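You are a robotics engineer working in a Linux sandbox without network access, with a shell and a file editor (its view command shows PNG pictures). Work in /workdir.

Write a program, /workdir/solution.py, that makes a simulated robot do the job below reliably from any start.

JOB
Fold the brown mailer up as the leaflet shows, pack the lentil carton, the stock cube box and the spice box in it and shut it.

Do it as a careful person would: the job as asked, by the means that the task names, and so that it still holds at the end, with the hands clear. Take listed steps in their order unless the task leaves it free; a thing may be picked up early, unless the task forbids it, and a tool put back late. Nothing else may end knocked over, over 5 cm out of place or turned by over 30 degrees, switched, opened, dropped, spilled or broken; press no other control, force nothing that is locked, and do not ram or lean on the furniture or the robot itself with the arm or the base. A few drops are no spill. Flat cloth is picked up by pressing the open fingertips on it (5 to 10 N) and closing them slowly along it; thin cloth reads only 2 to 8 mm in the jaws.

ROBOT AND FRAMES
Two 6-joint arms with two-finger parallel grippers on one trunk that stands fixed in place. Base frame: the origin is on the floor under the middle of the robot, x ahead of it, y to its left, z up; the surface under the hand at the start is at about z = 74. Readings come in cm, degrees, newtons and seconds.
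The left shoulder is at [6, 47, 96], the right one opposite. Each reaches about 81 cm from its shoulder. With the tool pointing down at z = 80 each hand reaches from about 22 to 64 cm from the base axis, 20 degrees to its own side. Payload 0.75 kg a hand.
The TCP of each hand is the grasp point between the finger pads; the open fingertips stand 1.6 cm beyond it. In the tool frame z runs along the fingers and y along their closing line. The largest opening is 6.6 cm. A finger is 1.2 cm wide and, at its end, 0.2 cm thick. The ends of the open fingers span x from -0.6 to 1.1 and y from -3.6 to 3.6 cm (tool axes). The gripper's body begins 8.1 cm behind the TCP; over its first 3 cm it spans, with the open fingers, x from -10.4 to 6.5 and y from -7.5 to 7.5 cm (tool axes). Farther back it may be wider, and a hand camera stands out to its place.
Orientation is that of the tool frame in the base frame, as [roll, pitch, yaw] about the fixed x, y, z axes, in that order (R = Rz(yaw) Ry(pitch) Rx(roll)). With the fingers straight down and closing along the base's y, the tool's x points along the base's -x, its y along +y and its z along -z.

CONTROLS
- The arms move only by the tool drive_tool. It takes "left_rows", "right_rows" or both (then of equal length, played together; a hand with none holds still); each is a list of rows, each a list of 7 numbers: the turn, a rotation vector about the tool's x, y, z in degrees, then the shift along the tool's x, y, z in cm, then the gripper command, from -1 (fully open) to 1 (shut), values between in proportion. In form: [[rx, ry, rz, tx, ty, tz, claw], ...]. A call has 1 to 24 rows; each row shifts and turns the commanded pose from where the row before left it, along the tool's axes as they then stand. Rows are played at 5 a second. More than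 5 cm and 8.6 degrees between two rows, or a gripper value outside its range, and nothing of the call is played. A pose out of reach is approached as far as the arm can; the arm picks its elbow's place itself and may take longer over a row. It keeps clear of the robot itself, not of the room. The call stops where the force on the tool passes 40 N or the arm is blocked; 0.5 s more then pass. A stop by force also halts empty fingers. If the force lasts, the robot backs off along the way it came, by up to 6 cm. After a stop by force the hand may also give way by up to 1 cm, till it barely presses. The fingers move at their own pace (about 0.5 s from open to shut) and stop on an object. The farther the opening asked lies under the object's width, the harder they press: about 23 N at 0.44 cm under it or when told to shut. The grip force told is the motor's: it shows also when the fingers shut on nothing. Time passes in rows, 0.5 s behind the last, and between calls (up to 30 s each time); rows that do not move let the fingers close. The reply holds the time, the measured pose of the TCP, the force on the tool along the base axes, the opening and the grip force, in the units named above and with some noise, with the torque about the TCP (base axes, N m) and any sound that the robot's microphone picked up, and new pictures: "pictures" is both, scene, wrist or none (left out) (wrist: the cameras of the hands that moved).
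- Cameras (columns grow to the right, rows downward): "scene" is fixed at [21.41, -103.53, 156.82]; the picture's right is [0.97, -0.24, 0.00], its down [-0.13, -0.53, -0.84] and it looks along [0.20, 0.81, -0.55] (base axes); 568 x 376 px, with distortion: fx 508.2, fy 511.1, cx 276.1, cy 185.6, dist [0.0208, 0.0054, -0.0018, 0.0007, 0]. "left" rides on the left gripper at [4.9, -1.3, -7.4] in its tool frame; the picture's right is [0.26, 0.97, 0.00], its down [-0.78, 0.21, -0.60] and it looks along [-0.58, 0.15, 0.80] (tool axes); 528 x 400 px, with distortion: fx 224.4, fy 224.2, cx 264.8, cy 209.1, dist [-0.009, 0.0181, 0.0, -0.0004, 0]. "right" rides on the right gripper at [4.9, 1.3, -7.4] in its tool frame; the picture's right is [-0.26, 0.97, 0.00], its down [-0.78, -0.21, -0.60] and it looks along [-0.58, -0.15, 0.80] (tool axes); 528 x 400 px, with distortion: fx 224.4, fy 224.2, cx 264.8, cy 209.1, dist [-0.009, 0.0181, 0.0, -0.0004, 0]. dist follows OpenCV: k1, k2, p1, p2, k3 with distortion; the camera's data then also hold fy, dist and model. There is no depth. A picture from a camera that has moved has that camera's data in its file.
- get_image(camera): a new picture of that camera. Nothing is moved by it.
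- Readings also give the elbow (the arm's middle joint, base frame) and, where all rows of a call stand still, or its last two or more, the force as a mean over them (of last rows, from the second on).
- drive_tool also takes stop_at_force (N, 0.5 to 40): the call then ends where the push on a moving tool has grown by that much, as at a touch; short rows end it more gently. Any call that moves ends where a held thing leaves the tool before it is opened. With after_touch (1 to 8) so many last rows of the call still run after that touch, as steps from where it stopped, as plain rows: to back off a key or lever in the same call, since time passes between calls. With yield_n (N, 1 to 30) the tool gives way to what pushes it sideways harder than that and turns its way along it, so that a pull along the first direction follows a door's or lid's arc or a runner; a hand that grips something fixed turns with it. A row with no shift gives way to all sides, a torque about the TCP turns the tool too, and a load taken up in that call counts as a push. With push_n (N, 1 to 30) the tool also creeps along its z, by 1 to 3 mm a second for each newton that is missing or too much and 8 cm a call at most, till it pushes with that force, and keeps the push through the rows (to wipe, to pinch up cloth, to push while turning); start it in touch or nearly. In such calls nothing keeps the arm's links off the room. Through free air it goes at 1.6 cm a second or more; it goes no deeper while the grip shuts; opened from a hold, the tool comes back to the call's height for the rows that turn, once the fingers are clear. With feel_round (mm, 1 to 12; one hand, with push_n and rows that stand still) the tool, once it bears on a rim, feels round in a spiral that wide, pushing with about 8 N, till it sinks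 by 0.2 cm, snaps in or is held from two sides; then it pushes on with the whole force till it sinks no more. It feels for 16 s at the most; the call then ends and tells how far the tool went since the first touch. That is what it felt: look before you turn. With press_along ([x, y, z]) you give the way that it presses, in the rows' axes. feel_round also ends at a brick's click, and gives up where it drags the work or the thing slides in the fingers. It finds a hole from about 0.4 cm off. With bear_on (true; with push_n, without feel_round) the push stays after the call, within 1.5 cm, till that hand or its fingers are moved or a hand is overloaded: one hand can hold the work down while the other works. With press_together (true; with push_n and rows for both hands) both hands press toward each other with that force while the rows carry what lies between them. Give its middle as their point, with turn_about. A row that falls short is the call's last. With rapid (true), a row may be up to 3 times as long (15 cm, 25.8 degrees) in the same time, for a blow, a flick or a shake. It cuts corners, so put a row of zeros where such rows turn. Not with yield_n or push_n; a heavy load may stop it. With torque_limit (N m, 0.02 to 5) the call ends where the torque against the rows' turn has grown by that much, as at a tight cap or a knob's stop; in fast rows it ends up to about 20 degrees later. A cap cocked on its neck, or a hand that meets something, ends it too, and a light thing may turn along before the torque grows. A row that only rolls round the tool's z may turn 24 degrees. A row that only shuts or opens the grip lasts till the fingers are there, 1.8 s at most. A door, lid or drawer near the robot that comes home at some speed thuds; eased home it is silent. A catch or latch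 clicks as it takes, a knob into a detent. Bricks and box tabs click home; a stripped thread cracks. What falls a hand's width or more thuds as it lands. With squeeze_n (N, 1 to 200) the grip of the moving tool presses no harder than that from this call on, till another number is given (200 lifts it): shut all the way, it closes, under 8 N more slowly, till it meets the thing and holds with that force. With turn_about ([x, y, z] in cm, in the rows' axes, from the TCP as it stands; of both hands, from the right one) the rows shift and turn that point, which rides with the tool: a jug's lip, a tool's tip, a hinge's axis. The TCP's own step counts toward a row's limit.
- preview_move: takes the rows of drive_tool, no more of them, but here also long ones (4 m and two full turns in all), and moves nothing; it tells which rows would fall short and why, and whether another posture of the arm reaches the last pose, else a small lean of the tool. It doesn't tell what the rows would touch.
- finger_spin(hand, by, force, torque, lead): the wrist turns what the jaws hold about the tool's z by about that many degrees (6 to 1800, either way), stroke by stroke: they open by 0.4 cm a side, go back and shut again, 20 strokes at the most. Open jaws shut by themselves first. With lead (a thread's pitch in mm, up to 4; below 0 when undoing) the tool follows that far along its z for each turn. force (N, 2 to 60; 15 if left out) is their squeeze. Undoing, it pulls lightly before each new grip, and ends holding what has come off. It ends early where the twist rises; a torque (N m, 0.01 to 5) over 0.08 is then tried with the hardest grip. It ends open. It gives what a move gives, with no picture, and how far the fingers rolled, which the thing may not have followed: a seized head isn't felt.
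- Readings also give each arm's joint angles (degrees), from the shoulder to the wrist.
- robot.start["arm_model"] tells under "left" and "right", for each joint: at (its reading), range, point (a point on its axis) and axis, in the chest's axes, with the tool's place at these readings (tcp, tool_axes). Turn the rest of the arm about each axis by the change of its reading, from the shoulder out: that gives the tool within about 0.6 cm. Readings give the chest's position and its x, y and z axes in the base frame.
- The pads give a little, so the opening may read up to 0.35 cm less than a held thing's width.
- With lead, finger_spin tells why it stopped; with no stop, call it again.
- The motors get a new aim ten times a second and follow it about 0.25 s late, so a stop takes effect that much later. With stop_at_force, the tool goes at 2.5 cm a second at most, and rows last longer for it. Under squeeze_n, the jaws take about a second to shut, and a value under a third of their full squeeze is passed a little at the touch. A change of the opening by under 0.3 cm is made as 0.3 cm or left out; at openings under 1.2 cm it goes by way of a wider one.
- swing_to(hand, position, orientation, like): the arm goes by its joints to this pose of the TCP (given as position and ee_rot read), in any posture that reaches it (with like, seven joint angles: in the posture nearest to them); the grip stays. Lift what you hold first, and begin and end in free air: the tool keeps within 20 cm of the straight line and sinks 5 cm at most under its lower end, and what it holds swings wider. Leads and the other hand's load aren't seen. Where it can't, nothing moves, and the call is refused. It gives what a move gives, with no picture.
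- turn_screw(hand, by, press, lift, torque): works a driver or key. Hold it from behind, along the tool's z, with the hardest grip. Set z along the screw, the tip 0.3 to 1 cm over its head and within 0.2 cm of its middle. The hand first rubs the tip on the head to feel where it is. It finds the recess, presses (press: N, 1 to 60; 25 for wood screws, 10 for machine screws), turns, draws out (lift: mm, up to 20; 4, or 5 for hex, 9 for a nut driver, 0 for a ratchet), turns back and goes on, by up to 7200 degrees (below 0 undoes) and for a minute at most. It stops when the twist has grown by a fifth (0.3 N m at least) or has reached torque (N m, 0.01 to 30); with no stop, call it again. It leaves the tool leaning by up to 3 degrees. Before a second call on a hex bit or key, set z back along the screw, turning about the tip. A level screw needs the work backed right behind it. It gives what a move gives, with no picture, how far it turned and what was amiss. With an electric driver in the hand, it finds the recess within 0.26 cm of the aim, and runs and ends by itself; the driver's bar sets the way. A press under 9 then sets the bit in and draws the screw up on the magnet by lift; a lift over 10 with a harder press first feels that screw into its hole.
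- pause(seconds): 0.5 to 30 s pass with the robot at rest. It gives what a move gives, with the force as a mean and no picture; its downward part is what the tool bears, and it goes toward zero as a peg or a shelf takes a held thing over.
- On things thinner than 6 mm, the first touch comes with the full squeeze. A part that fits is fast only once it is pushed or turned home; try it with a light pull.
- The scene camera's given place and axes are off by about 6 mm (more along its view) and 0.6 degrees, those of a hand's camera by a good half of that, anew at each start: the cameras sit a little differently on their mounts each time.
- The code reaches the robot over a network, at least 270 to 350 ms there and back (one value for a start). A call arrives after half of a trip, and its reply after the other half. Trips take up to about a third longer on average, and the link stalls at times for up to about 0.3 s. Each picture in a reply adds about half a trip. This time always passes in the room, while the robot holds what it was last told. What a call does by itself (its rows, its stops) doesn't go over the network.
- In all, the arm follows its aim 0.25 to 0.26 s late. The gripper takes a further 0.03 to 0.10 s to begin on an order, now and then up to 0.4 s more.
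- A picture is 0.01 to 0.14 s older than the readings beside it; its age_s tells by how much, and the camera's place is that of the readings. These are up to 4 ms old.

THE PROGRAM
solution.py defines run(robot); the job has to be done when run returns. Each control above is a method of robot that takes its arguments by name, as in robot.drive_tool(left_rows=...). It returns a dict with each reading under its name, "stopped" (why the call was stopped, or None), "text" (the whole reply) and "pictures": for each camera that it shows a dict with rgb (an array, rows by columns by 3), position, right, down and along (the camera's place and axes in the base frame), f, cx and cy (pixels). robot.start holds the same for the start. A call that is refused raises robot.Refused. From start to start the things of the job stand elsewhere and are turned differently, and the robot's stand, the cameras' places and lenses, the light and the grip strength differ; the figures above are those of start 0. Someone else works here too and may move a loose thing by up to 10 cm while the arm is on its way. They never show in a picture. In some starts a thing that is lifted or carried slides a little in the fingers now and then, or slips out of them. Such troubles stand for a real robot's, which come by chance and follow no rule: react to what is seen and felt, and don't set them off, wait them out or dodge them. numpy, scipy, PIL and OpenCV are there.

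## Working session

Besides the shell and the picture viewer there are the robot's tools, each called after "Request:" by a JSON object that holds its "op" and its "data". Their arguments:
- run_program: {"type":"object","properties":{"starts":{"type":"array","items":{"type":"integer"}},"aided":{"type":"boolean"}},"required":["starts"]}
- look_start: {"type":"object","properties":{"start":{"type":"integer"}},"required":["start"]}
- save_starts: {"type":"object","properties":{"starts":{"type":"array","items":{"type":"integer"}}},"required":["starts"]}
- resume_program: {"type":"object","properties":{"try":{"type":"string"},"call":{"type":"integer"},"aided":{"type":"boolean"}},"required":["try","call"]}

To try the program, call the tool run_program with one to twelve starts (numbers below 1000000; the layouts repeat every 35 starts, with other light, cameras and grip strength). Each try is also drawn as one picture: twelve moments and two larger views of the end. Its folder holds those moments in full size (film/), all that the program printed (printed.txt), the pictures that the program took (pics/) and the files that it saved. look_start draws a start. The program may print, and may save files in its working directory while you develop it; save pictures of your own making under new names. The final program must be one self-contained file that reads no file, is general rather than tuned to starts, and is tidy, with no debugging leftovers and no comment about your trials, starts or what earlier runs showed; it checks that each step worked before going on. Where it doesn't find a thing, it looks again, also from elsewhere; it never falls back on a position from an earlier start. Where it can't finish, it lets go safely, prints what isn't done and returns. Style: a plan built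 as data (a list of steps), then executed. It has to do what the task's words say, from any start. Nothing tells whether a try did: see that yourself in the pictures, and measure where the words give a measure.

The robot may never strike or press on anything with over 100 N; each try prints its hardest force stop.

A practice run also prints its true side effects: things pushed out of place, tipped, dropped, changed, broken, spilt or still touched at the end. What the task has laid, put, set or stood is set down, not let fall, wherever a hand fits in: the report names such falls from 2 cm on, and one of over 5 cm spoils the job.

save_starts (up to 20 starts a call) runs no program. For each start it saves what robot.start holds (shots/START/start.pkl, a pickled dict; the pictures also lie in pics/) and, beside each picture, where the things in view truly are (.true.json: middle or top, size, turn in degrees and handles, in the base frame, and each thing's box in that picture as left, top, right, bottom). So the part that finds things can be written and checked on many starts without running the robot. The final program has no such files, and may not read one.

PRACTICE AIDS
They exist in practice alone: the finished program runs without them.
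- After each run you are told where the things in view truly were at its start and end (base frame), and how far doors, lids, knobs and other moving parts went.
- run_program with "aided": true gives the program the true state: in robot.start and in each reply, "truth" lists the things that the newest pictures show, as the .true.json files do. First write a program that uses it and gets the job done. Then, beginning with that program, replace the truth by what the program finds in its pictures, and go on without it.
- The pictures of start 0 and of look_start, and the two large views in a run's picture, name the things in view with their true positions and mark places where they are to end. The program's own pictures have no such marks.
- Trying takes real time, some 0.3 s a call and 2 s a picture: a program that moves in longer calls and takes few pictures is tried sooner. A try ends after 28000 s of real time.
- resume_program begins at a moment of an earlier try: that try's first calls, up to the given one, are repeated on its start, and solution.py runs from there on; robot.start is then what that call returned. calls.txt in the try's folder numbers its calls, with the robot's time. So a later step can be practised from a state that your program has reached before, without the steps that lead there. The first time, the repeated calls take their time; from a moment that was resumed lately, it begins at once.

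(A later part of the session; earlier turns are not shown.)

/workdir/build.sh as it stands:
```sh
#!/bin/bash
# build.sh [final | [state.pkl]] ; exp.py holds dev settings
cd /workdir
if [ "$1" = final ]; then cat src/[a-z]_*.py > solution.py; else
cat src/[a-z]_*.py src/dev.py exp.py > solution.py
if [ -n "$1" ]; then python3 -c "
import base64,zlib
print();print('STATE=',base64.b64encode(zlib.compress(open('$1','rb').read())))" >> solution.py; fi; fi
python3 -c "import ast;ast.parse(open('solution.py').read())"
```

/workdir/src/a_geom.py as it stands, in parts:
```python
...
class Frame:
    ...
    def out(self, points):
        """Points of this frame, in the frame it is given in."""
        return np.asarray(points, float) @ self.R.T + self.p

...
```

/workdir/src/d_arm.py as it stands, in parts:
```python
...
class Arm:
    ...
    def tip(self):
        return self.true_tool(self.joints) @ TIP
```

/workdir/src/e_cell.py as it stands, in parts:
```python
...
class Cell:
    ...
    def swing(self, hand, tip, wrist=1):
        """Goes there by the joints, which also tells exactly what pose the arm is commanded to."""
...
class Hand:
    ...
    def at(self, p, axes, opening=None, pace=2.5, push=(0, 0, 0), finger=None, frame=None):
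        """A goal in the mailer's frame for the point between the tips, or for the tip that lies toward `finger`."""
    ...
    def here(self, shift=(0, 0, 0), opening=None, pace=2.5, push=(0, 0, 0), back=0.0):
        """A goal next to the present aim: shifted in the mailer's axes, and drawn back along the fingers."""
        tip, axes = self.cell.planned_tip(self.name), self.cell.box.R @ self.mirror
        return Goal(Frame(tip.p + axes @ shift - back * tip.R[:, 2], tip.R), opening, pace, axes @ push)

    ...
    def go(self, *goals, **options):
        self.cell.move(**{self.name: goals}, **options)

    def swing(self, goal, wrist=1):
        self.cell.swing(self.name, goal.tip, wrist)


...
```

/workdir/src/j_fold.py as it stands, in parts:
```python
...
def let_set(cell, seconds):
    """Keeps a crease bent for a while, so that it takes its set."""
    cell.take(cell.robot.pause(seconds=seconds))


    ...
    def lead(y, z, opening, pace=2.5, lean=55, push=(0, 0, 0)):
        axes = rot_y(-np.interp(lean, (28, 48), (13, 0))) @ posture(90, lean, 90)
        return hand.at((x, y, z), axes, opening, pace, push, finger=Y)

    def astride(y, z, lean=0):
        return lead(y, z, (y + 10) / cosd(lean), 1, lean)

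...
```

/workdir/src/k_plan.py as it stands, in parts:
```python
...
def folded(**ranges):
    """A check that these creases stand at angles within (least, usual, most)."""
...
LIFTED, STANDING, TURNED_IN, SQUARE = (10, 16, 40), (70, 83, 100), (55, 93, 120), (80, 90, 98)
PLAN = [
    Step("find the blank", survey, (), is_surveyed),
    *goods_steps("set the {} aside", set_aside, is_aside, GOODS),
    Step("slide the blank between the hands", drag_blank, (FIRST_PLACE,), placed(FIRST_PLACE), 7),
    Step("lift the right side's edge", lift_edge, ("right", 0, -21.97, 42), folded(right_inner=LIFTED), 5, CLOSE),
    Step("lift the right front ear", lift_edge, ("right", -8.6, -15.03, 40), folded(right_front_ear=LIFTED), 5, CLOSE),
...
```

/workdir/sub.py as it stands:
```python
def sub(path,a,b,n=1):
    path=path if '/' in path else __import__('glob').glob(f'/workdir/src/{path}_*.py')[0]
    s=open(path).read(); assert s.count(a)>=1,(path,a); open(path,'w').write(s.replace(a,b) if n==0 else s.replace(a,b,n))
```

```bash
cd /workdir && for s in 11 19 15 18 10; do echo $s; sed -n '/^16 /,/^18 /p' runs/070_start$s/dev.txt | cut -c1-150 | head -9; n=$(grep "^17 " runs/070_start$s/dev.txt | sed 's/.*#//'); awk -v n=$n '{k=substr($1,2)+0; if(k>n && k<n+16) print}' runs/070_start$s/moves.txt | grep roll_side | cut -c1-150 | head -8; done
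```

```text
11
16 slide the box to the left #392
  try
  look [42.2  9.8] -1.2 q[0.87] err [-0.1 -0. ] 0.1 Lt=101/81 Li=86/98
17 roll the right side in #403
  try
  look [42.   9.9] -2.2 q[0.87] err [-0. -0.] 0.1 Lt=101/83 Li=86/96 Ro=50/52 Rt=60/58 Ri=59/59
  try
    # 448 STOP stopped in row 8 (right hand): the held thing left the tool; t ['roll_side:1524']
    # 456 heard: click, click
#404 roll_side:1501 l [-2.9  9.1  6.4] e[ 0.1 -0.1  0.1] r0 w0.0 F[-3.  0. 26.]
#406 roll_side:1506 l [-2.9  9.2  6.4] e[ 0.1 -0.1  0.1] r1 w0.0 F[-2.  2. 24.] r [  0.1 -21.6   2.7] e[ 0.1 -0.  -0.1] r0 w4.98 F[-4. -4.  4.]
#408 roll_side:1507 l [-2.8  9.2  6.4] e[ 0.2 -0.   0.1] r1 w0.0 F[-2.  1. 25.] r [ -0.  -21.5   8.8] e[-0.   0.1 -0.2] r0 w4.98 F[ 6.  4. -5.]
#409 roll_side:1509 l [-2.8  9.2  6.4] e[ 0.2 -0.   0.1] r1 w0.0 F[-2.  1. 24.] r [ -3.1 -11.2   7.1] e[ 0.2 -0.2 -0.1] r0 w1.49 F[-4. -6.  2.]
#410 roll_side:1511 l [-2.8  9.2  6.4] e[ 0.2 -0.   0.1] r1 w0.0 F[-2.  1. 24.] r [-3.1 -9.6  6.5] e[ 0.2 -0.3 -0. ] r0 w2.98 F[-7. -9.  5.]
#411 roll_side:1514 l [-2.8  9.2  6.5] e[ 0.2 -0.1  0.2] r1 w0.0 F[-2.  1. 25.] r [-2.9 -8.8  3.5] e[ 0.3 -0.2 -0.5] r1 w3.9 F[-1. -3.  6.]
#413 roll_side:1520 l [-2.8  9.1  6.5] e[ 0.2 -0.1  0.2] r1 w0.0 F[-2.  0. 23.] r [-3.1 -7.8  2.8] e[ 0.2 -0.   0.1] r0 w4.42 F[-4. -7.  3.]
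#415 roll_side:1524 l [-2.8  9.2  6.4] e[0.2 0.  0.1] r1 w0.0 F[-3.  1. 26.] r [-3.  -9.2  1.9] e[0.3 0.1 0.2] r1 w1.73 F[ 4.  9. -4.]
19
16 slide the box to the left #377
  try
  look [42.2  9.7] -1.1 q[0.77] err [-0.1 -0. ] 0.4 Lt=103/80 Li=84/99
17 roll the right side in #390
  try
  look [42.   9.7] -2.3 q[0.77] err [-0.   0.1] 0.3 Lt=103/84 Li=84/95 Rfe=96/89 Ro=62/52 Rt=59/58 Ri=137/59
  try
    # 437 STOP stopped in row 8 (right hand): the held thing left the tool; t ['roll_side:1524']
    # 441 heard: click, click
#391 roll_side:1501 l [-2.8  9.3  6.4] e[0.2 0.1 0.1] r1 w0.0 F[-1.  1. 25.]
#395 roll_side:1506 l [-2.8  9.3  6.4] e[0.2 0.  0.1] r1 w0.0 F[-2.  1. 25.] r [ -0.  -21.5   2.8] e[-0.   0.1 -0. ] r0 w4.97 F[ 6.  4. -5.]
#397 roll_side:1507 l [-2.8  9.3  6.4] e[0.2 0.1 0.1] r1 w0.0 F[-2.  1. 24.] r [ -0.  -21.5   9. ] e[-0.   0.1 -0. ] r0 w4.97 F[ 7.  3. -5.]
#398 roll_side:1509 l [-2.8  9.3  6.4] e[0.2 0.1 0.1] r1 w0.0 F[-2.  0. 24.] r [ -3.1 -11.3   7.1] e[ 0.2 -0.3 -0.1] r0 w1.5 F[-4. -6.  3.]
#399 roll_side:1511 l [-2.8  9.3  6.4] e[0.2 0.1 0.1] r1 w0.0 F[-1. -0. 22.] r [-3.1 -9.6  6.5] e[ 0.2 -0.3  0. ] r1 w2.98 F[-6. -9.  5.]
#400 roll_side:1514 l [-2.8  9.2  6.4] e[0.2 0.  0.1] r1 w0.0 F[-1.  1. 23.] r [-2.9 -8.8  3.7] e[ 0.4 -0.2 -0.3] r1 w3.92 F[ 1. -2.  5.]
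#402 roll_side:1520 l [-2.8  9.2  6.4] e[0.2 0.  0.1] r1 w0.0 F[-2.  1. 24.] r [-3.2 -7.8  2.9] e[ 0.1 -0.   0.2] r1 w4.35 F[ -5. -10.   3.]
#404 roll_side:1524 l [-2.7  9.3  6.4] e[0.3 0.1 0.1] r1 w0.0 F[-3.  2. 26.] r [-2.8 -9.1  2. ] e[0.5 0.1 0.3] r1 w1.7 F[ 8. 13. -4.]
15
16 slide the box to the left #379
  try
  look [42.1  9.8] -1.0 q[0.79] err [-0.   0.1] -0.2 Lt=96/80 Li=92/99 Rfe=78/91
17 roll the right side in #392
  try
    # 410 STOP stopped in row 3 (left hand): the force on the tool passed its ['roll_side:1527']
  FAILED: stopped in row 3 (left hand): the force on the tool passed its limit at 40 N (the readings are from 
   [fail] [ 0.  -0.4] -0.2 t0 Lbe=90 Lt=80 Li=99 Rfe=89 Ro=89 Rt=81 Ri=86 | l [-2.7  9.5  6.1] e[0. 0. 0.] w0.0 F[ 1. -0.  0.] r [-3.3 -9.5  1.7] e[0.
  look [42.1  9.8] -1.0 q[0.03, 0.03, 0.04, 0.03, 0.05, 0.13, 0.27, 0.27, 0.24, 0.05, 0.06, 0.05, 0.06, 0.07, 0.05] err [ 15.5 -10.9] -83.5 TILT 89 Lt
#393 roll_side:1501 l [-2.8  9.3  6.3] e[0.2 0.1 0. ] r1 w0.0 F[-2.  2. 26.]
#395 roll_side:1506 l [-2.8  9.3  6.3] e[0.2 0.1 0. ] r1 w0.0 F[-1.  2. 25.] r [ -0.  -21.7   2.8] e[-0.  -0.1 -0. ] r0 w4.98 F[-5. -2.  5.]
#397 roll_side:1507 l [-2.7  9.4  6.3] e[0.3 0.2 0. ] r1 w0.0 F[-1.  2. 25.] r [  0.1 -21.5   9.2] e[0.1 0.  0.2] r0 w4.98 F[ 7.  4. -5.]
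#398 roll_side:1509 l [-2.7  9.4  6.3] e[0.3 0.2 0. ] r1 w0.0 F[-2.  1. 25.] r [ -3.  -11.2   7.2] e[ 0.3 -0.2  0. ] r0 w1.49 F[-6. -5.  3.]
#399 roll_side:1511 l [-2.7  9.4  6.3] e[0.3 0.2 0. ] r1 w0.0 F[-0.  2. 22.] r [-3.  -9.4  6.6] e[ 0.3 -0.2  0.1] r0 w2.98 F[ -7. -10.   5.]
#400 roll_side:1514 l [-2.7  9.4  6.3] e[0.3 0.2 0. ] r1 w0.0 F[-1.  1. 24.] r [-2.9 -8.9  3.6] e[ 0.3 -0.2 -0.4] r1 w3.9 F[-2. -3.  5.]
#402 roll_side:1520 l [-2.7  9.4  6.3] e[0.3 0.2 0. ] r1 w0.0 F[-2.  1. 23.] r [-2.9 -8.   2.9] e[ 0.4 -0.2  0.2] r0 w4.22 F[ -6. -12.   3.]
#404 roll_side:1524 l [-2.7  9.4  6.3] e[ 0.3  0.2 -0. ] r1 w0.0 F[-1.  2. 25.] r [-2.6 -9.2  2. ] e[0.7 0.  0.3] r1 w1.65 F[ 9. 15. -4.]
18
16 slide the box to the left #385
  try
  look [42.   9.9] 0.1 q[0.75] err [-0.1  0. ] 0.3 Lt=94/80 Li=94/99
17 roll the right side in #396
  try
    # 411 heard: click, click
  look [42.2 10. ] 0.0 q[0.74] err [ 0.  -0.1] 0.3 Lt=95/81 Rfe=95/90 Ro=87/90 Rt=108/81 Ri=78/98
18 press the sides home #423
#397 roll_side:1501 l [-2.9  9.1  6.5] e[ 0.1 -0.1  0.2] r1 w0.0 F[-3.  3. 28.]
#399 roll_side:1506 l [-2.9  9.1  6.5] e[ 0.1 -0.1  0.2] r1 w0.0 F[-3.  1. 27.] r [ -0.  -21.6   2.7] e[-0.  -0.  -0.1] r0 w5.01 F[-5. -2.  4.]
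#401 roll_side:1507 l [-2.9  9.1  6.5] e[ 0.1 -0.1  0.2] r1 w0.0 F[-1.  1. 26.] r [  0.  -21.6   8.9] e[ 0.  -0.  -0.2] r0 w5.01 F[ 5.  3. -5.]
#402 roll_side:1509 l [-2.9  9.1  6.5] e[ 0.1 -0.1  0.2] r1 w0.0 F[-3.  1. 26.] r [ -3.2 -11.1   7. ] e[ 0.1 -0.1 -0.2] r0 w1.48 F[-4. -5.  4.]
#403 roll_side:1511 l [-2.9  9.1  6.5] e[ 0.1 -0.1  0.2] r1 w0.0 F[-2.  0. 25.] r [-2.9 -9.6  6.3] e[ 0.4 -0.4 -0.2] r0 w2.97 F[ -5. -11.   6.]
#404 roll_side:1514 l [-2.9  9.1  6.5] e[ 0.1 -0.1  0.2] r1 w0.0 F[-2.  1. 25.] r [-2.9 -8.9  3.6] e[ 0.4 -0.3 -0.4] r1 w3.92 F[-1. -2.  5.]
#406 roll_side:1520 l [-2.9  9.1  6.5] e[ 0.1 -0.1  0.2] r1 w0.0 F[-2. -0. 26.] r [-3.2 -7.8  2.8] e[ 0.1 -0.   0.1] r0 w4.31 F[-6. -9.  2.]
#408 roll_side:1524 l [-2.8  9.2  6.5] e[0.2 0.  0.2] r1 w0.0 F[-3.  3. 26.] r [-2.9 -9.1  1.8] e[0.4 0.1 0.1] r1 w1.54 F[ 8. 13. -3.]
10
16 slide the box to the left #326
  try
  look [41.8 10. ] 1.3 q[0.72] err [-0.1  0. ] -0.1 Lt=96/81 Li=92/98
17 roll the right side in #337
  try
    # 357 heard: click, click
  look [41.7 10. ] 0.7 q[0.66] err [-0.1 -0. ] -0.0 Lt=96/91 Ro=89/90 Rt=104/81 Ri=83/98
18 press the sides home #369
#338 roll_side:1501 l [-2.9  9.1  6.4] e[ 0.1 -0.1  0.1] r1 w0.0 F[-2.  0. 22.]
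#340 roll_side:1506 l [-2.9  9.1  6.4] e[ 0.1 -0.1  0.1] r1 w0.0 F[ 1.  0. 22.] r [ -0.  -21.6   2.8] e[-0. -0. -0.] r1 w5.01 F[-4. -4.  4.]
#342 roll_side:1507 l [-2.9  9.1  6.4] e[ 0.1 -0.1  0.1] r1 w0.0 F[ 1.  0. 23.] r [  0.  -21.5   8.9] e[ 0.   0.  -0.1] r0 w5.01 F[ 6.  3. -4.]
#343 roll_side:1509 l [-2.9  9.1  6.4] e[ 0.1 -0.1  0.1] r1 w0.0 F[-0. -1. 24.] r [ -3.  -11.2   7.1] e[ 0.3 -0.2 -0.1] r1 w1.5 F[-4. -6.  3.]
#344 roll_side:1511 l [-2.9  9.1  6.4] e[ 0.1 -0.1  0.1] r1 w0.0 F[ 1. -1. 23.] r [-2.9 -9.6  6.4] e[ 0.4 -0.3 -0. ] r0 w2.98 F[-7. -9.  6.]
#345 roll_side:1514 l [-2.9  9.2  6.4] e[ 0.1 -0.   0.1] r1 w0.0 F[-0.  0. 23.] r [-2.8 -8.8  3.7] e[ 0.5 -0.2 -0.3] r1 w3.93 F[-1. -0.  6.]
#347 roll_side:1520 l [-2.9  9.1  6.4] e[ 0.1 -0.1  0.1] r1 w0.0 F[-1. -0. 23.] r [-3.2 -7.8  2.8] e[0.1 0.1 0.1] r0 w4.3 F[-5. -8.  3.]
#349 roll_side:1524 l [-2.9  9.2  6.4] e[ 0.1 -0.   0.1] r1 w0.0 F[-1. -1. 25.] r [-3. -9.  2.] e[0.3 0.2 0.3] r1 w1.57 F[ 9. 15. -4.]
```

```bash
cd /workdir && sed -n '/^26 /,$p' runs/070_start6/dev.txt | cut -c1-170; grep fold_wing runs/070_start6/moves.txt | cut -c1-150| sed -n '7,18p'; grep -h PRE runs/070*/dev.txt | sed 's/look.*err \[[^]]*\] [-0-9.]*//' | cut -c1-80 | tr '\n' ';'; grep square runs/070_start9/moves.txt | head -3 | cut -c1-150
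```

```text
26 fold the left wing in #603
  try
  look [39.3  1.3] -1.4 q[0.7] err [-0.  0.] 0.3 Lt=90/83 Li=90/97 Lw=94/93 Rt=90/81 Ri=90/98
27 fold the right wing in #620
  try
  look [39.4  1.2] -1.2 q[0.71] err [ 0.1 -0. ] 0.1 Lt=90/83 Li=90/97 Rt=90/81 Ri=90/98 Rw=70/100
  try
  look [39.4  1.2] -1.2 q[0.7] err [-0. -0.] 0.1 Lt=90/83 Li=90/97 Rt=90/81 Ri=90/98 Rw=62/103
  try
  look [39.4  1.2] -1.1 q[0.69] err [-0.  -0.1] 0.2 Lt=90/83 Li=90/96 Rt=90/81 Ri=90/98 Rw=67/103
FAILED at 27 fold the right wing in: it does not look right
#626 fold_wing:1613 l [-0.2  1.   2.2] e[ 0.1  0.3 -0.1] r1 w0.0 F[ 2. -3. 20.] r [ 5.9 -5.9 10.6] e[ 0.5 -0.3  0.1] r1 w0.0 F[-5. -4.  4.]
#628 fold_wing:1618 l [-0.2  1.   2.2] e[ 0.1  0.3 -0.1] r1 w0.0 F[ 0. -1. 21.] r [ -3.  -22.   14.1] e[-0.   0.   0.1] r0 w0.0 F[ 6.  3. -4.]
#641 fold_wing:1609 l [-0.3  0.8  2.7] e[ 0.   0.1 -0.1] r0 w0.0 F[  7. -10.  -4.]
#642 fold_wing:1610 l [-0.2  0.9  2.2] e[ 0.1  0.2 -0.1] r0 w0.0 F[ 0. -2. 24.]
#645 fold_wing:1613 l [-0.2  0.9  2.2] e[ 0.1  0.2 -0.1] r0 w0.0 F[-1. -0. 22.] r [ 6.  -5.9 10.6] e[ 0.7 -0.4  0.1] r1 w0.0 F[-5. -5.  4.]
#647 fold_wing:1618 l [-0.2  0.9  2.2] e[ 0.1  0.2 -0.1] r0 w0.0 F[-1.  0. 23.] r [ -3.1 -22.   13.9] e[-0.1  0.  -0.1] r0 w0.0 F[ 6.  3. -4.]
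#657 fold_wing:1609 l [-0.3  0.6  2.8] e[ 0.  -0.1  0. ] r0 w0.0 F[ 1. -1.  3.]
#658 fold_wing:1610 l [-0.2  0.7  2.2] e[ 0.1  0.  -0.1] r0 w0.0 F[-2.  2. 20.]
#661 fold_wing:1613 l [-0.2  0.7  2.2] e[ 0.1  0.  -0.1] r0 w0.0 F[-1.  1. 21.] r [ 5.9 -6.  10.6] e[ 0.6 -0.5  0.1] r1 w0.0 F[-5. -4.  5.]
#663 fold_wing:1618 l [-0.2  0.8  2.2] e[ 0.1  0.1 -0.1] r0 w0.0 F[-1.  1. 22.] r [ -3.  -22.   13.9] e[ 0.  -0.  -0.1] r0 w0.0 F[ 6.  4. -3.]
  PRE False    Rfe=-6/-7 Rbe=-13/-13;  PRE False    Lfe=-15/-16 Lbe=-11/-11;  PRE False    Rfe=-5/-5 Rbe=-11/-10;  PRE False    Lfe=-14/-15 Lbe=-10;  PRE False    Rfe=-4/-6 Rbe=-11/-11;  PRE False    Lfe=-15/-15 Lbe=-8 Rfe=81/91;  PRE False    Rfe=-8/-9 Rbe=-10/-11;  PRE False    Lfe=-16/-17 Lbe=-10/-10;  PRE False    Rfe=-5/-7 Rbe=-11/-11;  PRE False    Lfe=-14/-15 Lbe=-7/-6;  PRE False    Rfe=-6/-8 Rbe=-10/-10;  PRE False    Lfe=-14/-15 Lbe=-13/-12;  PRE False    Rfe=-6/-7 Rbe=-14/-13;  PRE False    Lfe=-14/-15 Lbe=-12;  PRE False    Rfe=-7/-9 Rbe=-10/-10;  PRE False    Lfe=-13/-15 Lbe=-12;  PRE False    Rfe=-8/-9 Rbe=-13/-14;  PRE False    Lfe=-16/-17 Lbe=-15/-15 Rfe=100/92;  PRE False    Rfe=-6/-8 Rbe=-12/-12;  PRE False    Lfe=-13/-14 Lbe=-13 Rfe=98/90;  PRE False    Rfe=-5/-6 Rbe=-14/-14;  PRE False    Lfe=-10/-12 Lbe=-10 Rfe=107/91;#324 square_walls:1472 l [-8.9 15.9 10.1] e[ 0.1 -0.1  0.1] r0 w0.0 F[ 5. -3. -4.] r [-2.  -4.5  0.3] e[-0.2  0.  -0.2] r0 w0.0 F[-2. -0. 14.]
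#327 square_walls:1476 l [-0.9 21.7 12.9] e[ 0.1 -0.3 -0.1] r0 w0.0 F[ 7.  1. -3.] r [-2.  -4.5  0.3] e[-0.2  0.  -0.2] r0 w0.0 F[ 1. -1. 16.]
#340 square_walls:1472 l [-9. 16. 10.] e[-0. -0. -0.] r0 w0.0 F[ 3. -3. -4.] r [-1.7 -4.5  0.3] e[ 0.1  0.  -0.2] r0 w0.0 F[ 0. -0. 13.]
```

```bash
cd /workdir && for s in 11 19 15 34 18 10; do echo $s; n=$(grep "^17 " runs/070_start$s/dev.txt | sed 's/.*#//'); awk -v n=$n '{k=substr($1,2)+0; if(k>n && k<n+32) print}' runs/070_start$s/moves.txt | grep "roll_side:152[4-9]\|roll_side:153[0-1]" | grep -v ":1526\|:1529" | sed 's/roll_side://' | cut -c1-150 | head -10; done; sed -n 1518,1536p runs/070_start11/solution.py
```

```text
11
#415 1524 l [-2.8  9.2  6.4] e[0.2 0.  0.1] r1 w0.0 F[-3.  1. 26.] r [-3.  -9.2  1.9] e[0.3 0.1 0.2] r1 w1.73 F[ 4.  9. -4.]
#416 1527 l [-2.8  9.2  6.4] e[0.2 0.  0.1] r1 w0.0 F[-2.  1. 23.] r [-3.2 -9.2  2.1] e[0.1 0.3 0.1] r1 w1.97 F[ 8. 14. -5.]
#417 1528 l [-2.8  9.2  6.4] e[0.2 0.  0.1] r1 w0.0 F[-2.  1. 24.] r [-3.3 -9.2  2.2] e[-0.   0.2  0.2] r1 w1.68 F[1. 4. 1.]
#419 1530 l [-2.8  9.2  6.4] e[ 0.2 -0.   0.1] r1 w0.0 F[-2. -0. 24.] r [-3.4 -9.3  1.9] e[-0.1  0.2  0.6] r1 w1.6 F[ -6. -10.  12.]
#420 1531 l [-2.8  9.2  6.4] e[ 0.2 -0.   0.1] r1 w0.0 F[-1.  1. 24.] r [-3.4 -9.3  1.8] e[-0.1  0.2  0.5] r1 w1.62 F[-2. -3. 10.]
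#421 1527 l [-2.8  9.2  6.5] e[ 0.2 -0.   0.2] r1 w0.0 F[-2.  0. 24.] r [-3.4 -9.3  1.9] e[-0.1  0.2 -0.1] r0 w1.98 F[ 2.  4. -5.]
#422 1528 l [-2.8  9.2  6.4] e[ 0.2 -0.   0.1] r1 w0.0 F[-3.  1. 22.] r [-3.4 -9.3  2. ] e[-0.1  0.2  0. ] r0 w1.57 F[ 2.  4. -1.]
#424 1530 l [-2.8  9.2  6.4] e[ 0.2 -0.   0.1] r1 w0.0 F[-1. -1. 23.] r [-3.4 -9.4  1.6] e[-0.1  0.1  0.3] r0 w1.42 F[-4. -4. 11.]
#425 1531 l [-2.8  9.1  6.5] e[ 0.2 -0.1  0.2] r1 w0.0 F[-1. -1. 21.] r [-3.4 -9.3  1.1] e[-0.1  0.1 -0.1] r0 w1.66 F[-2.  0.  7.]
#426 1527 l [-2.8  9.1  6.4] e[ 0.2 -0.1  0.1] r1 w0.0 F[-2.  0. 24.] r [-3.5 -9.3  1.9] e[-0.2  0.1 -0.1] r0 w1.9 F[ 3.  6. -4.]
19
#404 1524 l [-2.7  9.3  6.4] e[0.3 0.1 0.1] r1 w0.0 F[-3.  2. 26.] r [-2.8 -9.1  2. ] e[0.5 0.1 0.3] r1 w1.7 F[ 8. 13. -4.]
#405 1527 l [-2.7  9.3  6.4] e[0.3 0.1 0.1] r1 w0.0 F[-1.  0. 23.] r [-3.1 -9.2  2.1] e[0.2 0.2 0.1] r1 w1.95 F[ 7. 14. -6.]
#406 1528 l [-2.7  9.3  6.4] e[0.3 0.1 0.1] r1 w0.0 F[-2.  0. 24.] r [-3.2 -9.3  2.3] e[0.1 0.2 0.3] r1 w1.75 F[1. 3. 0.]
#408 1530 l [-2.7  9.2  6.4] e[ 0.3 -0.   0.1] r1 w0.0 F[-2. -0. 24.] r [-3.2 -9.3  1.9] e[0.1 0.2 0.6] r1 w1.7 F[-6. -9.  8.]
#409 1531 l [-2.7  9.2  6.4] e[ 0.3 -0.   0.1] r1 w0.0 F[-1.  0. 23.] r [-3.2 -9.3  1.9] e[0.1 0.1 0.6] r1 w1.7 F[-5. -8.  9.]
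#410 1527 l [-2.7  9.2  6.4] e[ 0.3 -0.   0.1] r1 w0.0 F[-1.  1. 24.] r [-3.4 -9.3  2.1] e[-0.1  0.1  0.1] r0 w2.0 F[ 6. 10. -5.]
#411 1528 l [-2.7  9.2  6.4] e[ 0.3 -0.   0.1] r1 w0.0 F[-1.  1. 22.] r [-3.4 -9.3  2.1] e[-0.1  0.1  0.1] r0 w1.65 F[2. 4. 0.]
#413 1530 l [-2.7  9.2  6.4] e[ 0.3 -0.   0.1] r1 w0.0 F[-1. -1. 22.] r [-3.4 -9.4  1.6] e[-0.1  0.1  0.3] r0 w1.57 F[-1.  0.  9.]
#414 1531 l [-2.7  9.2  6.4] e[ 0.3 -0.   0.1] r1 w0.0 F[-2. -0. 22.] r [-3.4 -9.4  1.6] e[-0.1  0.1  0.3] r0 w1.6 F[-1.  0.  8.]
#415 1527 l [-2.7  9.2  6.4] e[ 0.3 -0.   0.1] r1 w0.0 F[-3.  2. 24.] r [-3.4 -9.4  1.9] e[-0.1  0.1 -0.1] r0 w1.95 F[ 3.  4. -6.]
15
#404 1524 l [-2.7  9.4  6.3] e[ 0.3  0.2 -0. ] r1 w0.0 F[-1.  2. 25.] r [-2.6 -9.2  2. ] e[0.7 0.  0.3] r1 w1.65 F[ 9. 15. -4.]
#405 1527 l [-2.7  9.4  6.3] e[ 0.3  0.2 -0. ] r1 w0.0 F[-2.  1. 25.] r [-3.  -9.1  2.1] e[0.3 0.3 0.1] r1 w1.89 F[ 8. 13. -4.]
#406 1528 l [-2.7  9.4  6.3] e[ 0.3  0.2 -0. ] r1 w0.0 F[-2.  3. 24.] r [-3.  -9.2  2.2] e[0.3 0.2 0.2] r1 w1.71 F[ 8. 14. -0.]
#408 1530 l [-2.6  9.4  6.3] e[ 0.4  0.2 -0. ] r1 w0.0 F[-2.  2. 24.] r [-3.1 -9.3  1.8] e[0.2 0.2 0.5] r1 w1.65 F[-2. -4. 10.]
#409 1531 l [-2.6  9.4  6.3] e[ 0.4  0.2 -0. ] r1 w0.0 F[-3.  2. 23.] r [-3.1 -9.3  1.8] e[0.2 0.2 0.5] r1 w1.63 F[-2. -3. 10.]
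#410 1527 r [-3.3 -9.5  1.7] e[0. 0. 0.] r0 w1.94 F[ 3.  4. -0.]
34
#342 1524 l [-2.8  9.2  6.6] e[ 0.2 -0.   0.3] r1 w0.0 F[-5.  3. 28.] r [-3.  -8.9  1.9] e[0.3 0.4 0.2] r1 w1.64 F[ 8. 12. -3.]
#343 1527 l [-2.8  9.1  6.6] e[ 0.2 -0.1  0.3] r1 w0.0 F[-3.  1. 25.] r [-3.3 -9.   2.2] e[-0.   0.5  0.2] r1 w2.0 F[ 8. 16. -5.]
#344 1528 l [-2.8  9.1  6.6] e[ 0.2 -0.1  0.3] r1 w0.0 F[-4.  1. 26.] r [-3.4 -8.9  2.2] e[-0.1  0.5  0.2] r1 w1.72 F[ 8. 16. -1.]
#346 1530 l [-2.8  9.1  6.6] e[ 0.2 -0.1  0.3] r1 w0.0 F[-2. -0. 24.] r [-3.4 -9.   1.8] e[-0.1  0.4  0.5] r1 w1.68 F[ 1.  5. 12.]
#347 1531 l [-2.8  9.1  6.6] e[ 0.2 -0.1  0.3] r1 w0.0 F[-2.  1. 25.] r [-3.4 -9.   1.8] e[-0.1  0.4  0.5] r1 w1.68 F[-1. -1. -0.]
#348 1527 l [-2.8  9.1  6.6] e[ 0.2 -0.1  0.3] r1 w0.0 F[-3.  0. 25.] r [-3.5 -9.1  2. ] e[-0.2  0.4  0. ] r0 w2.04 F[ 1.  4. -6.]
#349 1528 l [-2.8  9.1  6.6] e[ 0.2 -0.1  0.3] r1 w0.0 F[-2.  1. 24.] r [-3.5 -9.1  2.1] e[-0.2  0.4  0.1] r0 w1.56 F[4. 7. 1.]
#351 1530 l [-2.8  9.1  6.6] e[ 0.2 -0.2  0.3] r1 w0.0 F[-2. -0. 24.] r [-3.5 -9.1  1.7] e[-0.2  0.3  0.4] r1 w1.44 F[-6. -9. 11.]
#352 1531 l [-2.8  9.1  6.6] e[ 0.2 -0.2  0.3] r1 w0.0 F[-2. -1. 24.] r [-3.5 -9.2  1.7] e[-0.2  0.3  0.4] r1 w1.4 F[1. 1. 2.]
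#353 1527 l [-2.8  9.   6.6] e[ 0.2 -0.2  0.3] r1 w0.0 F[-3. -1. 24.] r [-3.5 -9.4  1.8] e[-0.2  0.1 -0.2] r0 w1.92 F[ 2.  1. -6.]
18
#408 1524 l [-2.8  9.2  6.5] e[0.2 0.  0.2] r1 w0.0 F[-3.  3. 26.] r [-2.9 -9.1  1.8] e[0.4 0.1 0.1] r1 w1.54 F[ 8. 13. -3.]
#409 1527 l [-2.8  9.2  6.5] e[0.2 0.  0.2] r1 w0.0 F[-2.  1. 26.] r [-3.  -9.6  1.8] e[ 0.3 -0.1 -0.2] r0 w1.88 F[ 8. 12. -3.]
#410 1528 l [-2.8  9.2  6.5] e[0.2 0.  0.2] r1 w0.0 F[-2.  2. 25.] r [-3.2 -9.5  1.8] e[ 0.1 -0.  -0.2] r0 w0.87 F[ 7. 12.  0.]
#412 1530 l [-2.8  9.3  6.5] e[0.2 0.  0.2] r1 w0.0 F[-2.  2. 24.] r [-3.2 -9.4  1.7] e[0.1 0.  0.4] r0 w0.87 F[-3. -2. 13.]
#413 1531 l [-2.8  9.2  6.5] e[0.2 0.  0.2] r1 w0.0 F[-3.  1. 25.] r [-2.9 -9.6  1.3] e[ 0.4 -0.1  0. ] r1 w1.46 F[2. 1. 7.]
10
#349 1524 l [-2.9  9.2  6.4] e[ 0.1 -0.   0.1] r1 w0.0 F[-1. -1. 25.] r [-3. -9.  2.] e[0.3 0.2 0.3] r1 w1.57 F[ 9. 15. -4.]
#350 1527 l [-2.9  9.2  6.4] e[ 0.1 -0.   0.1] r1 w0.0 F[-1.  0. 24.] r [-3.1 -9.6  1.8] e[ 0.2 -0.1 -0.2] r0 w1.89 F[ 8. 12. -5.]
#351 1528 l [-2.9  9.2  6.4] e[ 0.1 -0.   0.1] r1 w0.0 F[-1.  0. 23.] r [-3.4 -9.3  1.9] e[-0.1  0.1 -0.1] r0 w0.85 F[ 3.  7. -0.]
#353 1530 l [-2.8  9.2  6.4] e[ 0.2 -0.   0.1] r1 w0.0 F[-1.  0. 23.] r [-3.3 -9.4  1.8] e[-0.   0.1  0.5] r0 w0.85 F[-6. -9. 13.]
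#354 1531 l [-2.9  9.2  6.4] e[ 0.1 -0.   0.1] r1 w0.0 F[-1.  0. 22.] r [-3.1 -9.6  1.3] e[ 0.2 -0.1 -0. ] r0 w1.55 F[-1. -2.  6.]
#355 1527 l [-2.9  9.2  6.4] e[ 0.1 -0.   0.1] r1 w0.0 F[-0.  0. 22.] r [-3.2 -9.7  1.6] e[ 0.1 -0.2 -0.4] r0 w1.95 F[ 2.  4. -5.]
#356 1528 l [-2.9  9.2  6.4] e[ 0.1 -0.   0.1] r1 w0.0 F[-1.  0. 22.] r [-3.3 -9.4  1.9] e[ 0.   0.1 -0.1] r0 w0.86 F[3. 5. 0.]
#358 1530 l [-2.8  9.1  6.4] e[ 0.2 -0.1  0.1] r1 w0.0 F[-2. -1. 23.] r [-3.3 -9.4  1.6] e[0.  0.1 0.3] r0 w0.85 F[-5. -7.  9.]
#359 1531 l [-2.8  9.1  6.4] e[ 0.2 -0.1  0.1] r1 w0.0 F[-1. -1. 21.] r [-3.1 -9.6  1.2] e[ 0.2 -0.1 -0.1] r0 w1.46 F[1. 1. 5.]
    if hand.fingertip(Y)[2] > 5.9:
        raise Failed(f"the {name} side does not fold in")
    hand.go(*[astride(*spot) for spot in ((-7.3, 5.1, 46), (-7, 4.8, 40), (-6.5, 4.4, 30), (-6, 3.9, 20),
                                          (-5.7, 3.3, 10), (-5.6, 2.7))])
    let_set(cell, 3)
    clicks = cell.clicks
    hand.go(*[astride(*spot) for spot in ((-5.8, 2.1), (-6.1, 1.5), (-6.5, 1.1), (-6.9, 1), (-7.3, 1), (-7.7, 1.2),
                                          (-8.1, 1.4), (-8.5, 1.7))])
    for _ in range(3):
        hand.go(lead(-8.5, 2, 1.9, 0.3, 0))
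        hand.go(hand.here(opening=0), squeeze_n=12)
        hand.go(hand.here(-0.7 * Z, 0, 0.15, -15 * Z))
        hand.go(hand.here())
        hand.go(hand.here(opening=1.5), squeeze_n=200)
        if cell.clicks >= clicks + 2:
            break
    hand.go(hand.here(opening=2.5), hand.here(7.5 * Z, pace=1.5))
    hand.go(hand.at((-3.5, -16, 11), (90, 35, 90)), hand.at((-3.5, -18, 13), (90, 35, 0)))
    if rim_stands:
```

```bash
cd /workdir && cat > /tmp/e.py <<'EOF'
from sub import sub
sub('j','''    for _ in range(3):
        hand.go(lead(-8.5, 2, 1.9, 0.3, 0))
        hand.go(hand.here(opening=0), squeeze_n=12)
        hand.go(hand.here(-0.7 * Z''','''    for _ in range(4):
        hand.go(lead(-8.5, 2, 1.9, 0.3, 0))
        hand.go(hand.here(opening=0), squeeze_n=12)
        if hand.arm.width > 1.2:
            hand.go(astride(-7.7, 2), astride(-7.7, 1)._replace(pace=0.3), squeeze_n=200)
            hand.go(lead(-8.5, 1, 1.5, 0.3, 0), hand.at((x, -9.5, 1), lead(0, 0, 0, lean=0).tip.R, 0))
            let_set(cell, 2)
            continue
        hand.go(hand.here(-0.7 * Z''')
sub('j','''hand.at((x, -9.5, 1), lead(0, 0, 0, lean=0).tip.R, 0))''','''lead(-9.5, 1, 0, 0.2, 0))''')
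sub('j','''    spot, lean, opening = ((-2.5, -11.5), 7, 5) if cell.angles.get("back", 0) > 20 else ((2.5, -12.3), 20, 3)

    def path(*heights, frame=start, **more):
        return lambda hand: [hand.at((*spot, z), (90, lean, 0), opening, frame=frame, **more) for z in heights]
''','''
    def touch(hand, z, **more):
        if cell.angles.get("back", 0) > 20:
            return hand.at((-2.5, -11.5, z), (90, 7, 0), 5, **more)
        near_robot = start.out(hand.mirror @ (2.5, -12.3, 0))[0] < 28.5
        return hand.at((8.8, -8, z) if near_robot else (2.5, -12.3, z), (90, 20, 0), 3, **more)

    def path(*heights, frame=start, **more):
        return lambda hand: [touch(hand, z, frame=frame, **more) for z in heights]
''')
sub('e','''        self.clicks = 0
''','''        self.clicks = 0
        self.moved = ()
''')
sub('e','''        commands, ends = {}, {}
''','''        commands, ends, self.moved = {}, {}, tuple(paths)
''')
sub('k','''    """Lets go of everything and draws both hands back into free air."""
    for hand in cell.hands.values():''','''    """Lets go of everything and draws both hands back into free air, the one that holds the mailer down last."""
    for hand in sorted(cell.hands.values(), key=lambda hand: hand.name not in cell.moved):''')
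sub('k','folded(front=SQUARE, back=SQUARE)','folded(front=(76, 88, 98), back=SQUARE)')
sub('k','left_wing=(78, 95, 115)','left_wing=(55, 95, 130)')
sub('k','right_wing=(78, 95, 115)','right_wing=(55, 95, 130)')
EOF
python3 /tmp/e.py; cat > exp.py <<'EOF'
TRACE={'tuck_flap','shut_lid','split'}
PLAN[29]=PLAN[29]._replace(tries=2)
_show=show
def show(cell,tag,cams=()): _show(cell,tag,('scene','left' if cell.angles.get('lid',0)<20 else 'right'))
_shut=shut_lid
def shut2(cell):
    h=cell.hands['left']
    if cell.angles['lid']<20: h.swing(h.at((-9,-24,9),(75,45,0)))
    _shut(cell)
PLAN[29]=PLAN[29]._replace(action=shut2)
EOF
./build.sh; python3 dry.py 13 | head -5; python3 dry.py 16 | head -3
```

```text
13 8 lift the left back ear  l.j2:4.0[1407]
13 9 raise the back wall  l.j6:4.8[1437] l.cam-card:0.1[1446]
13 10 slide the blank outward  l.rail-card:0.1[1375] l.wrist-card:0.1[1375] l.stalk-card:0.1[1377] r.rail-card:0.1[1377] r.stalk-card:0.3[1375] r.wrist-card:0.6[1375]
13 11 raise the front wall  r.cam-card:0.3[1444] r.stalk-card:0.3[1444]
13 12 fold the right ears in  r.stalk-card:0.5[1464] r.rail-card:0.5[1464]
16 8 lift the left back ear  l.j2:4.0[1407]
16 9 raise the back wall  l.j6:4.7[1437] l.cam-card:0.1[1446]
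16 10 slide the blank outward  l.rail-card:0.1[1375] l.wrist-card:0.1[1375] l.stalk-card:0.1[1377] r.rail-card:0.1[1377] r.stalk-card:0.3[1375] r.wrist-card:0.6[1375]
```

```bash
cd /workdir && ls && wc -l src/*.py exp.py solution.py && cat exp.py && cat build.sh
```

```text
T0.npy
T1.npy
build.sh
dry.py
exp.py
fing.py
last.sh
lay.py
lib0.py
lib_exp.py
mont.py
mv0.py
old
outline.py
outline2.py
ov.py
pics
rgb1.npy
runs
s1.py
shots
solution.py
src
start0
sub.py
sum.py
t1.py
t10.py
t11.py
t12.py
t13.py
t14.py
t15.py
t16.py
t17.py
t18.py
t19.py
t2.py
t20.py
t21.py
t22.py
t3.py
t4.py
t5.py
t6.py
t7.py
t8.py
t9.py
v
view.py
   138 src/a_geom.py
   100 src/b_model.py
   180 src/c_cam.py
   136 src/d_arm.py
   130 src/dev.py
   225 src/e_cell.py
   123 src/f_find.py
   125 src/g_track.py
   282 src/i_goods.py
   379 src/j_fold.py
   147 src/k_plan.py
    10 exp.py
  1975 solution.py
  3950 total
TRACE={'tuck_flap','shut_lid','split'}
PLAN[29]=PLAN[29]._replace(tries=2)
_show=show
def show(cell,tag,cams=()): _show(cell,tag,('scene','left' if cell.angles.get('lid',0)<20 else 'right'))
_shut=shut_lid
def shut2(cell):
    h=cell.hands['left']
    if cell.angles['lid']<20: h.swing(h.at((-9,-24,9),(75,45,0)))
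    _shut(cell)
PLAN[29]=PLAN[29]._replace(action=shut2)
#!/bin/bash
# build.sh [final | [state.pkl]] ; exp.py holds dev settings
cd /workdir
if [ "$1" = final ]; then cat src/[a-z]_*.py > solution.py; else
cat src/[a-z]_*.py src/dev.py exp.py > solution.py
if [ -n "$1" ]; then python3 -c "
import base64,zlib
print();print('STATE=',base64.b64encode(zlib.compress(open('$1','rb').read())))" >> solution.py; fi; fi
python3 -c "import ast;ast.parse(open('solution.py').read())"
```

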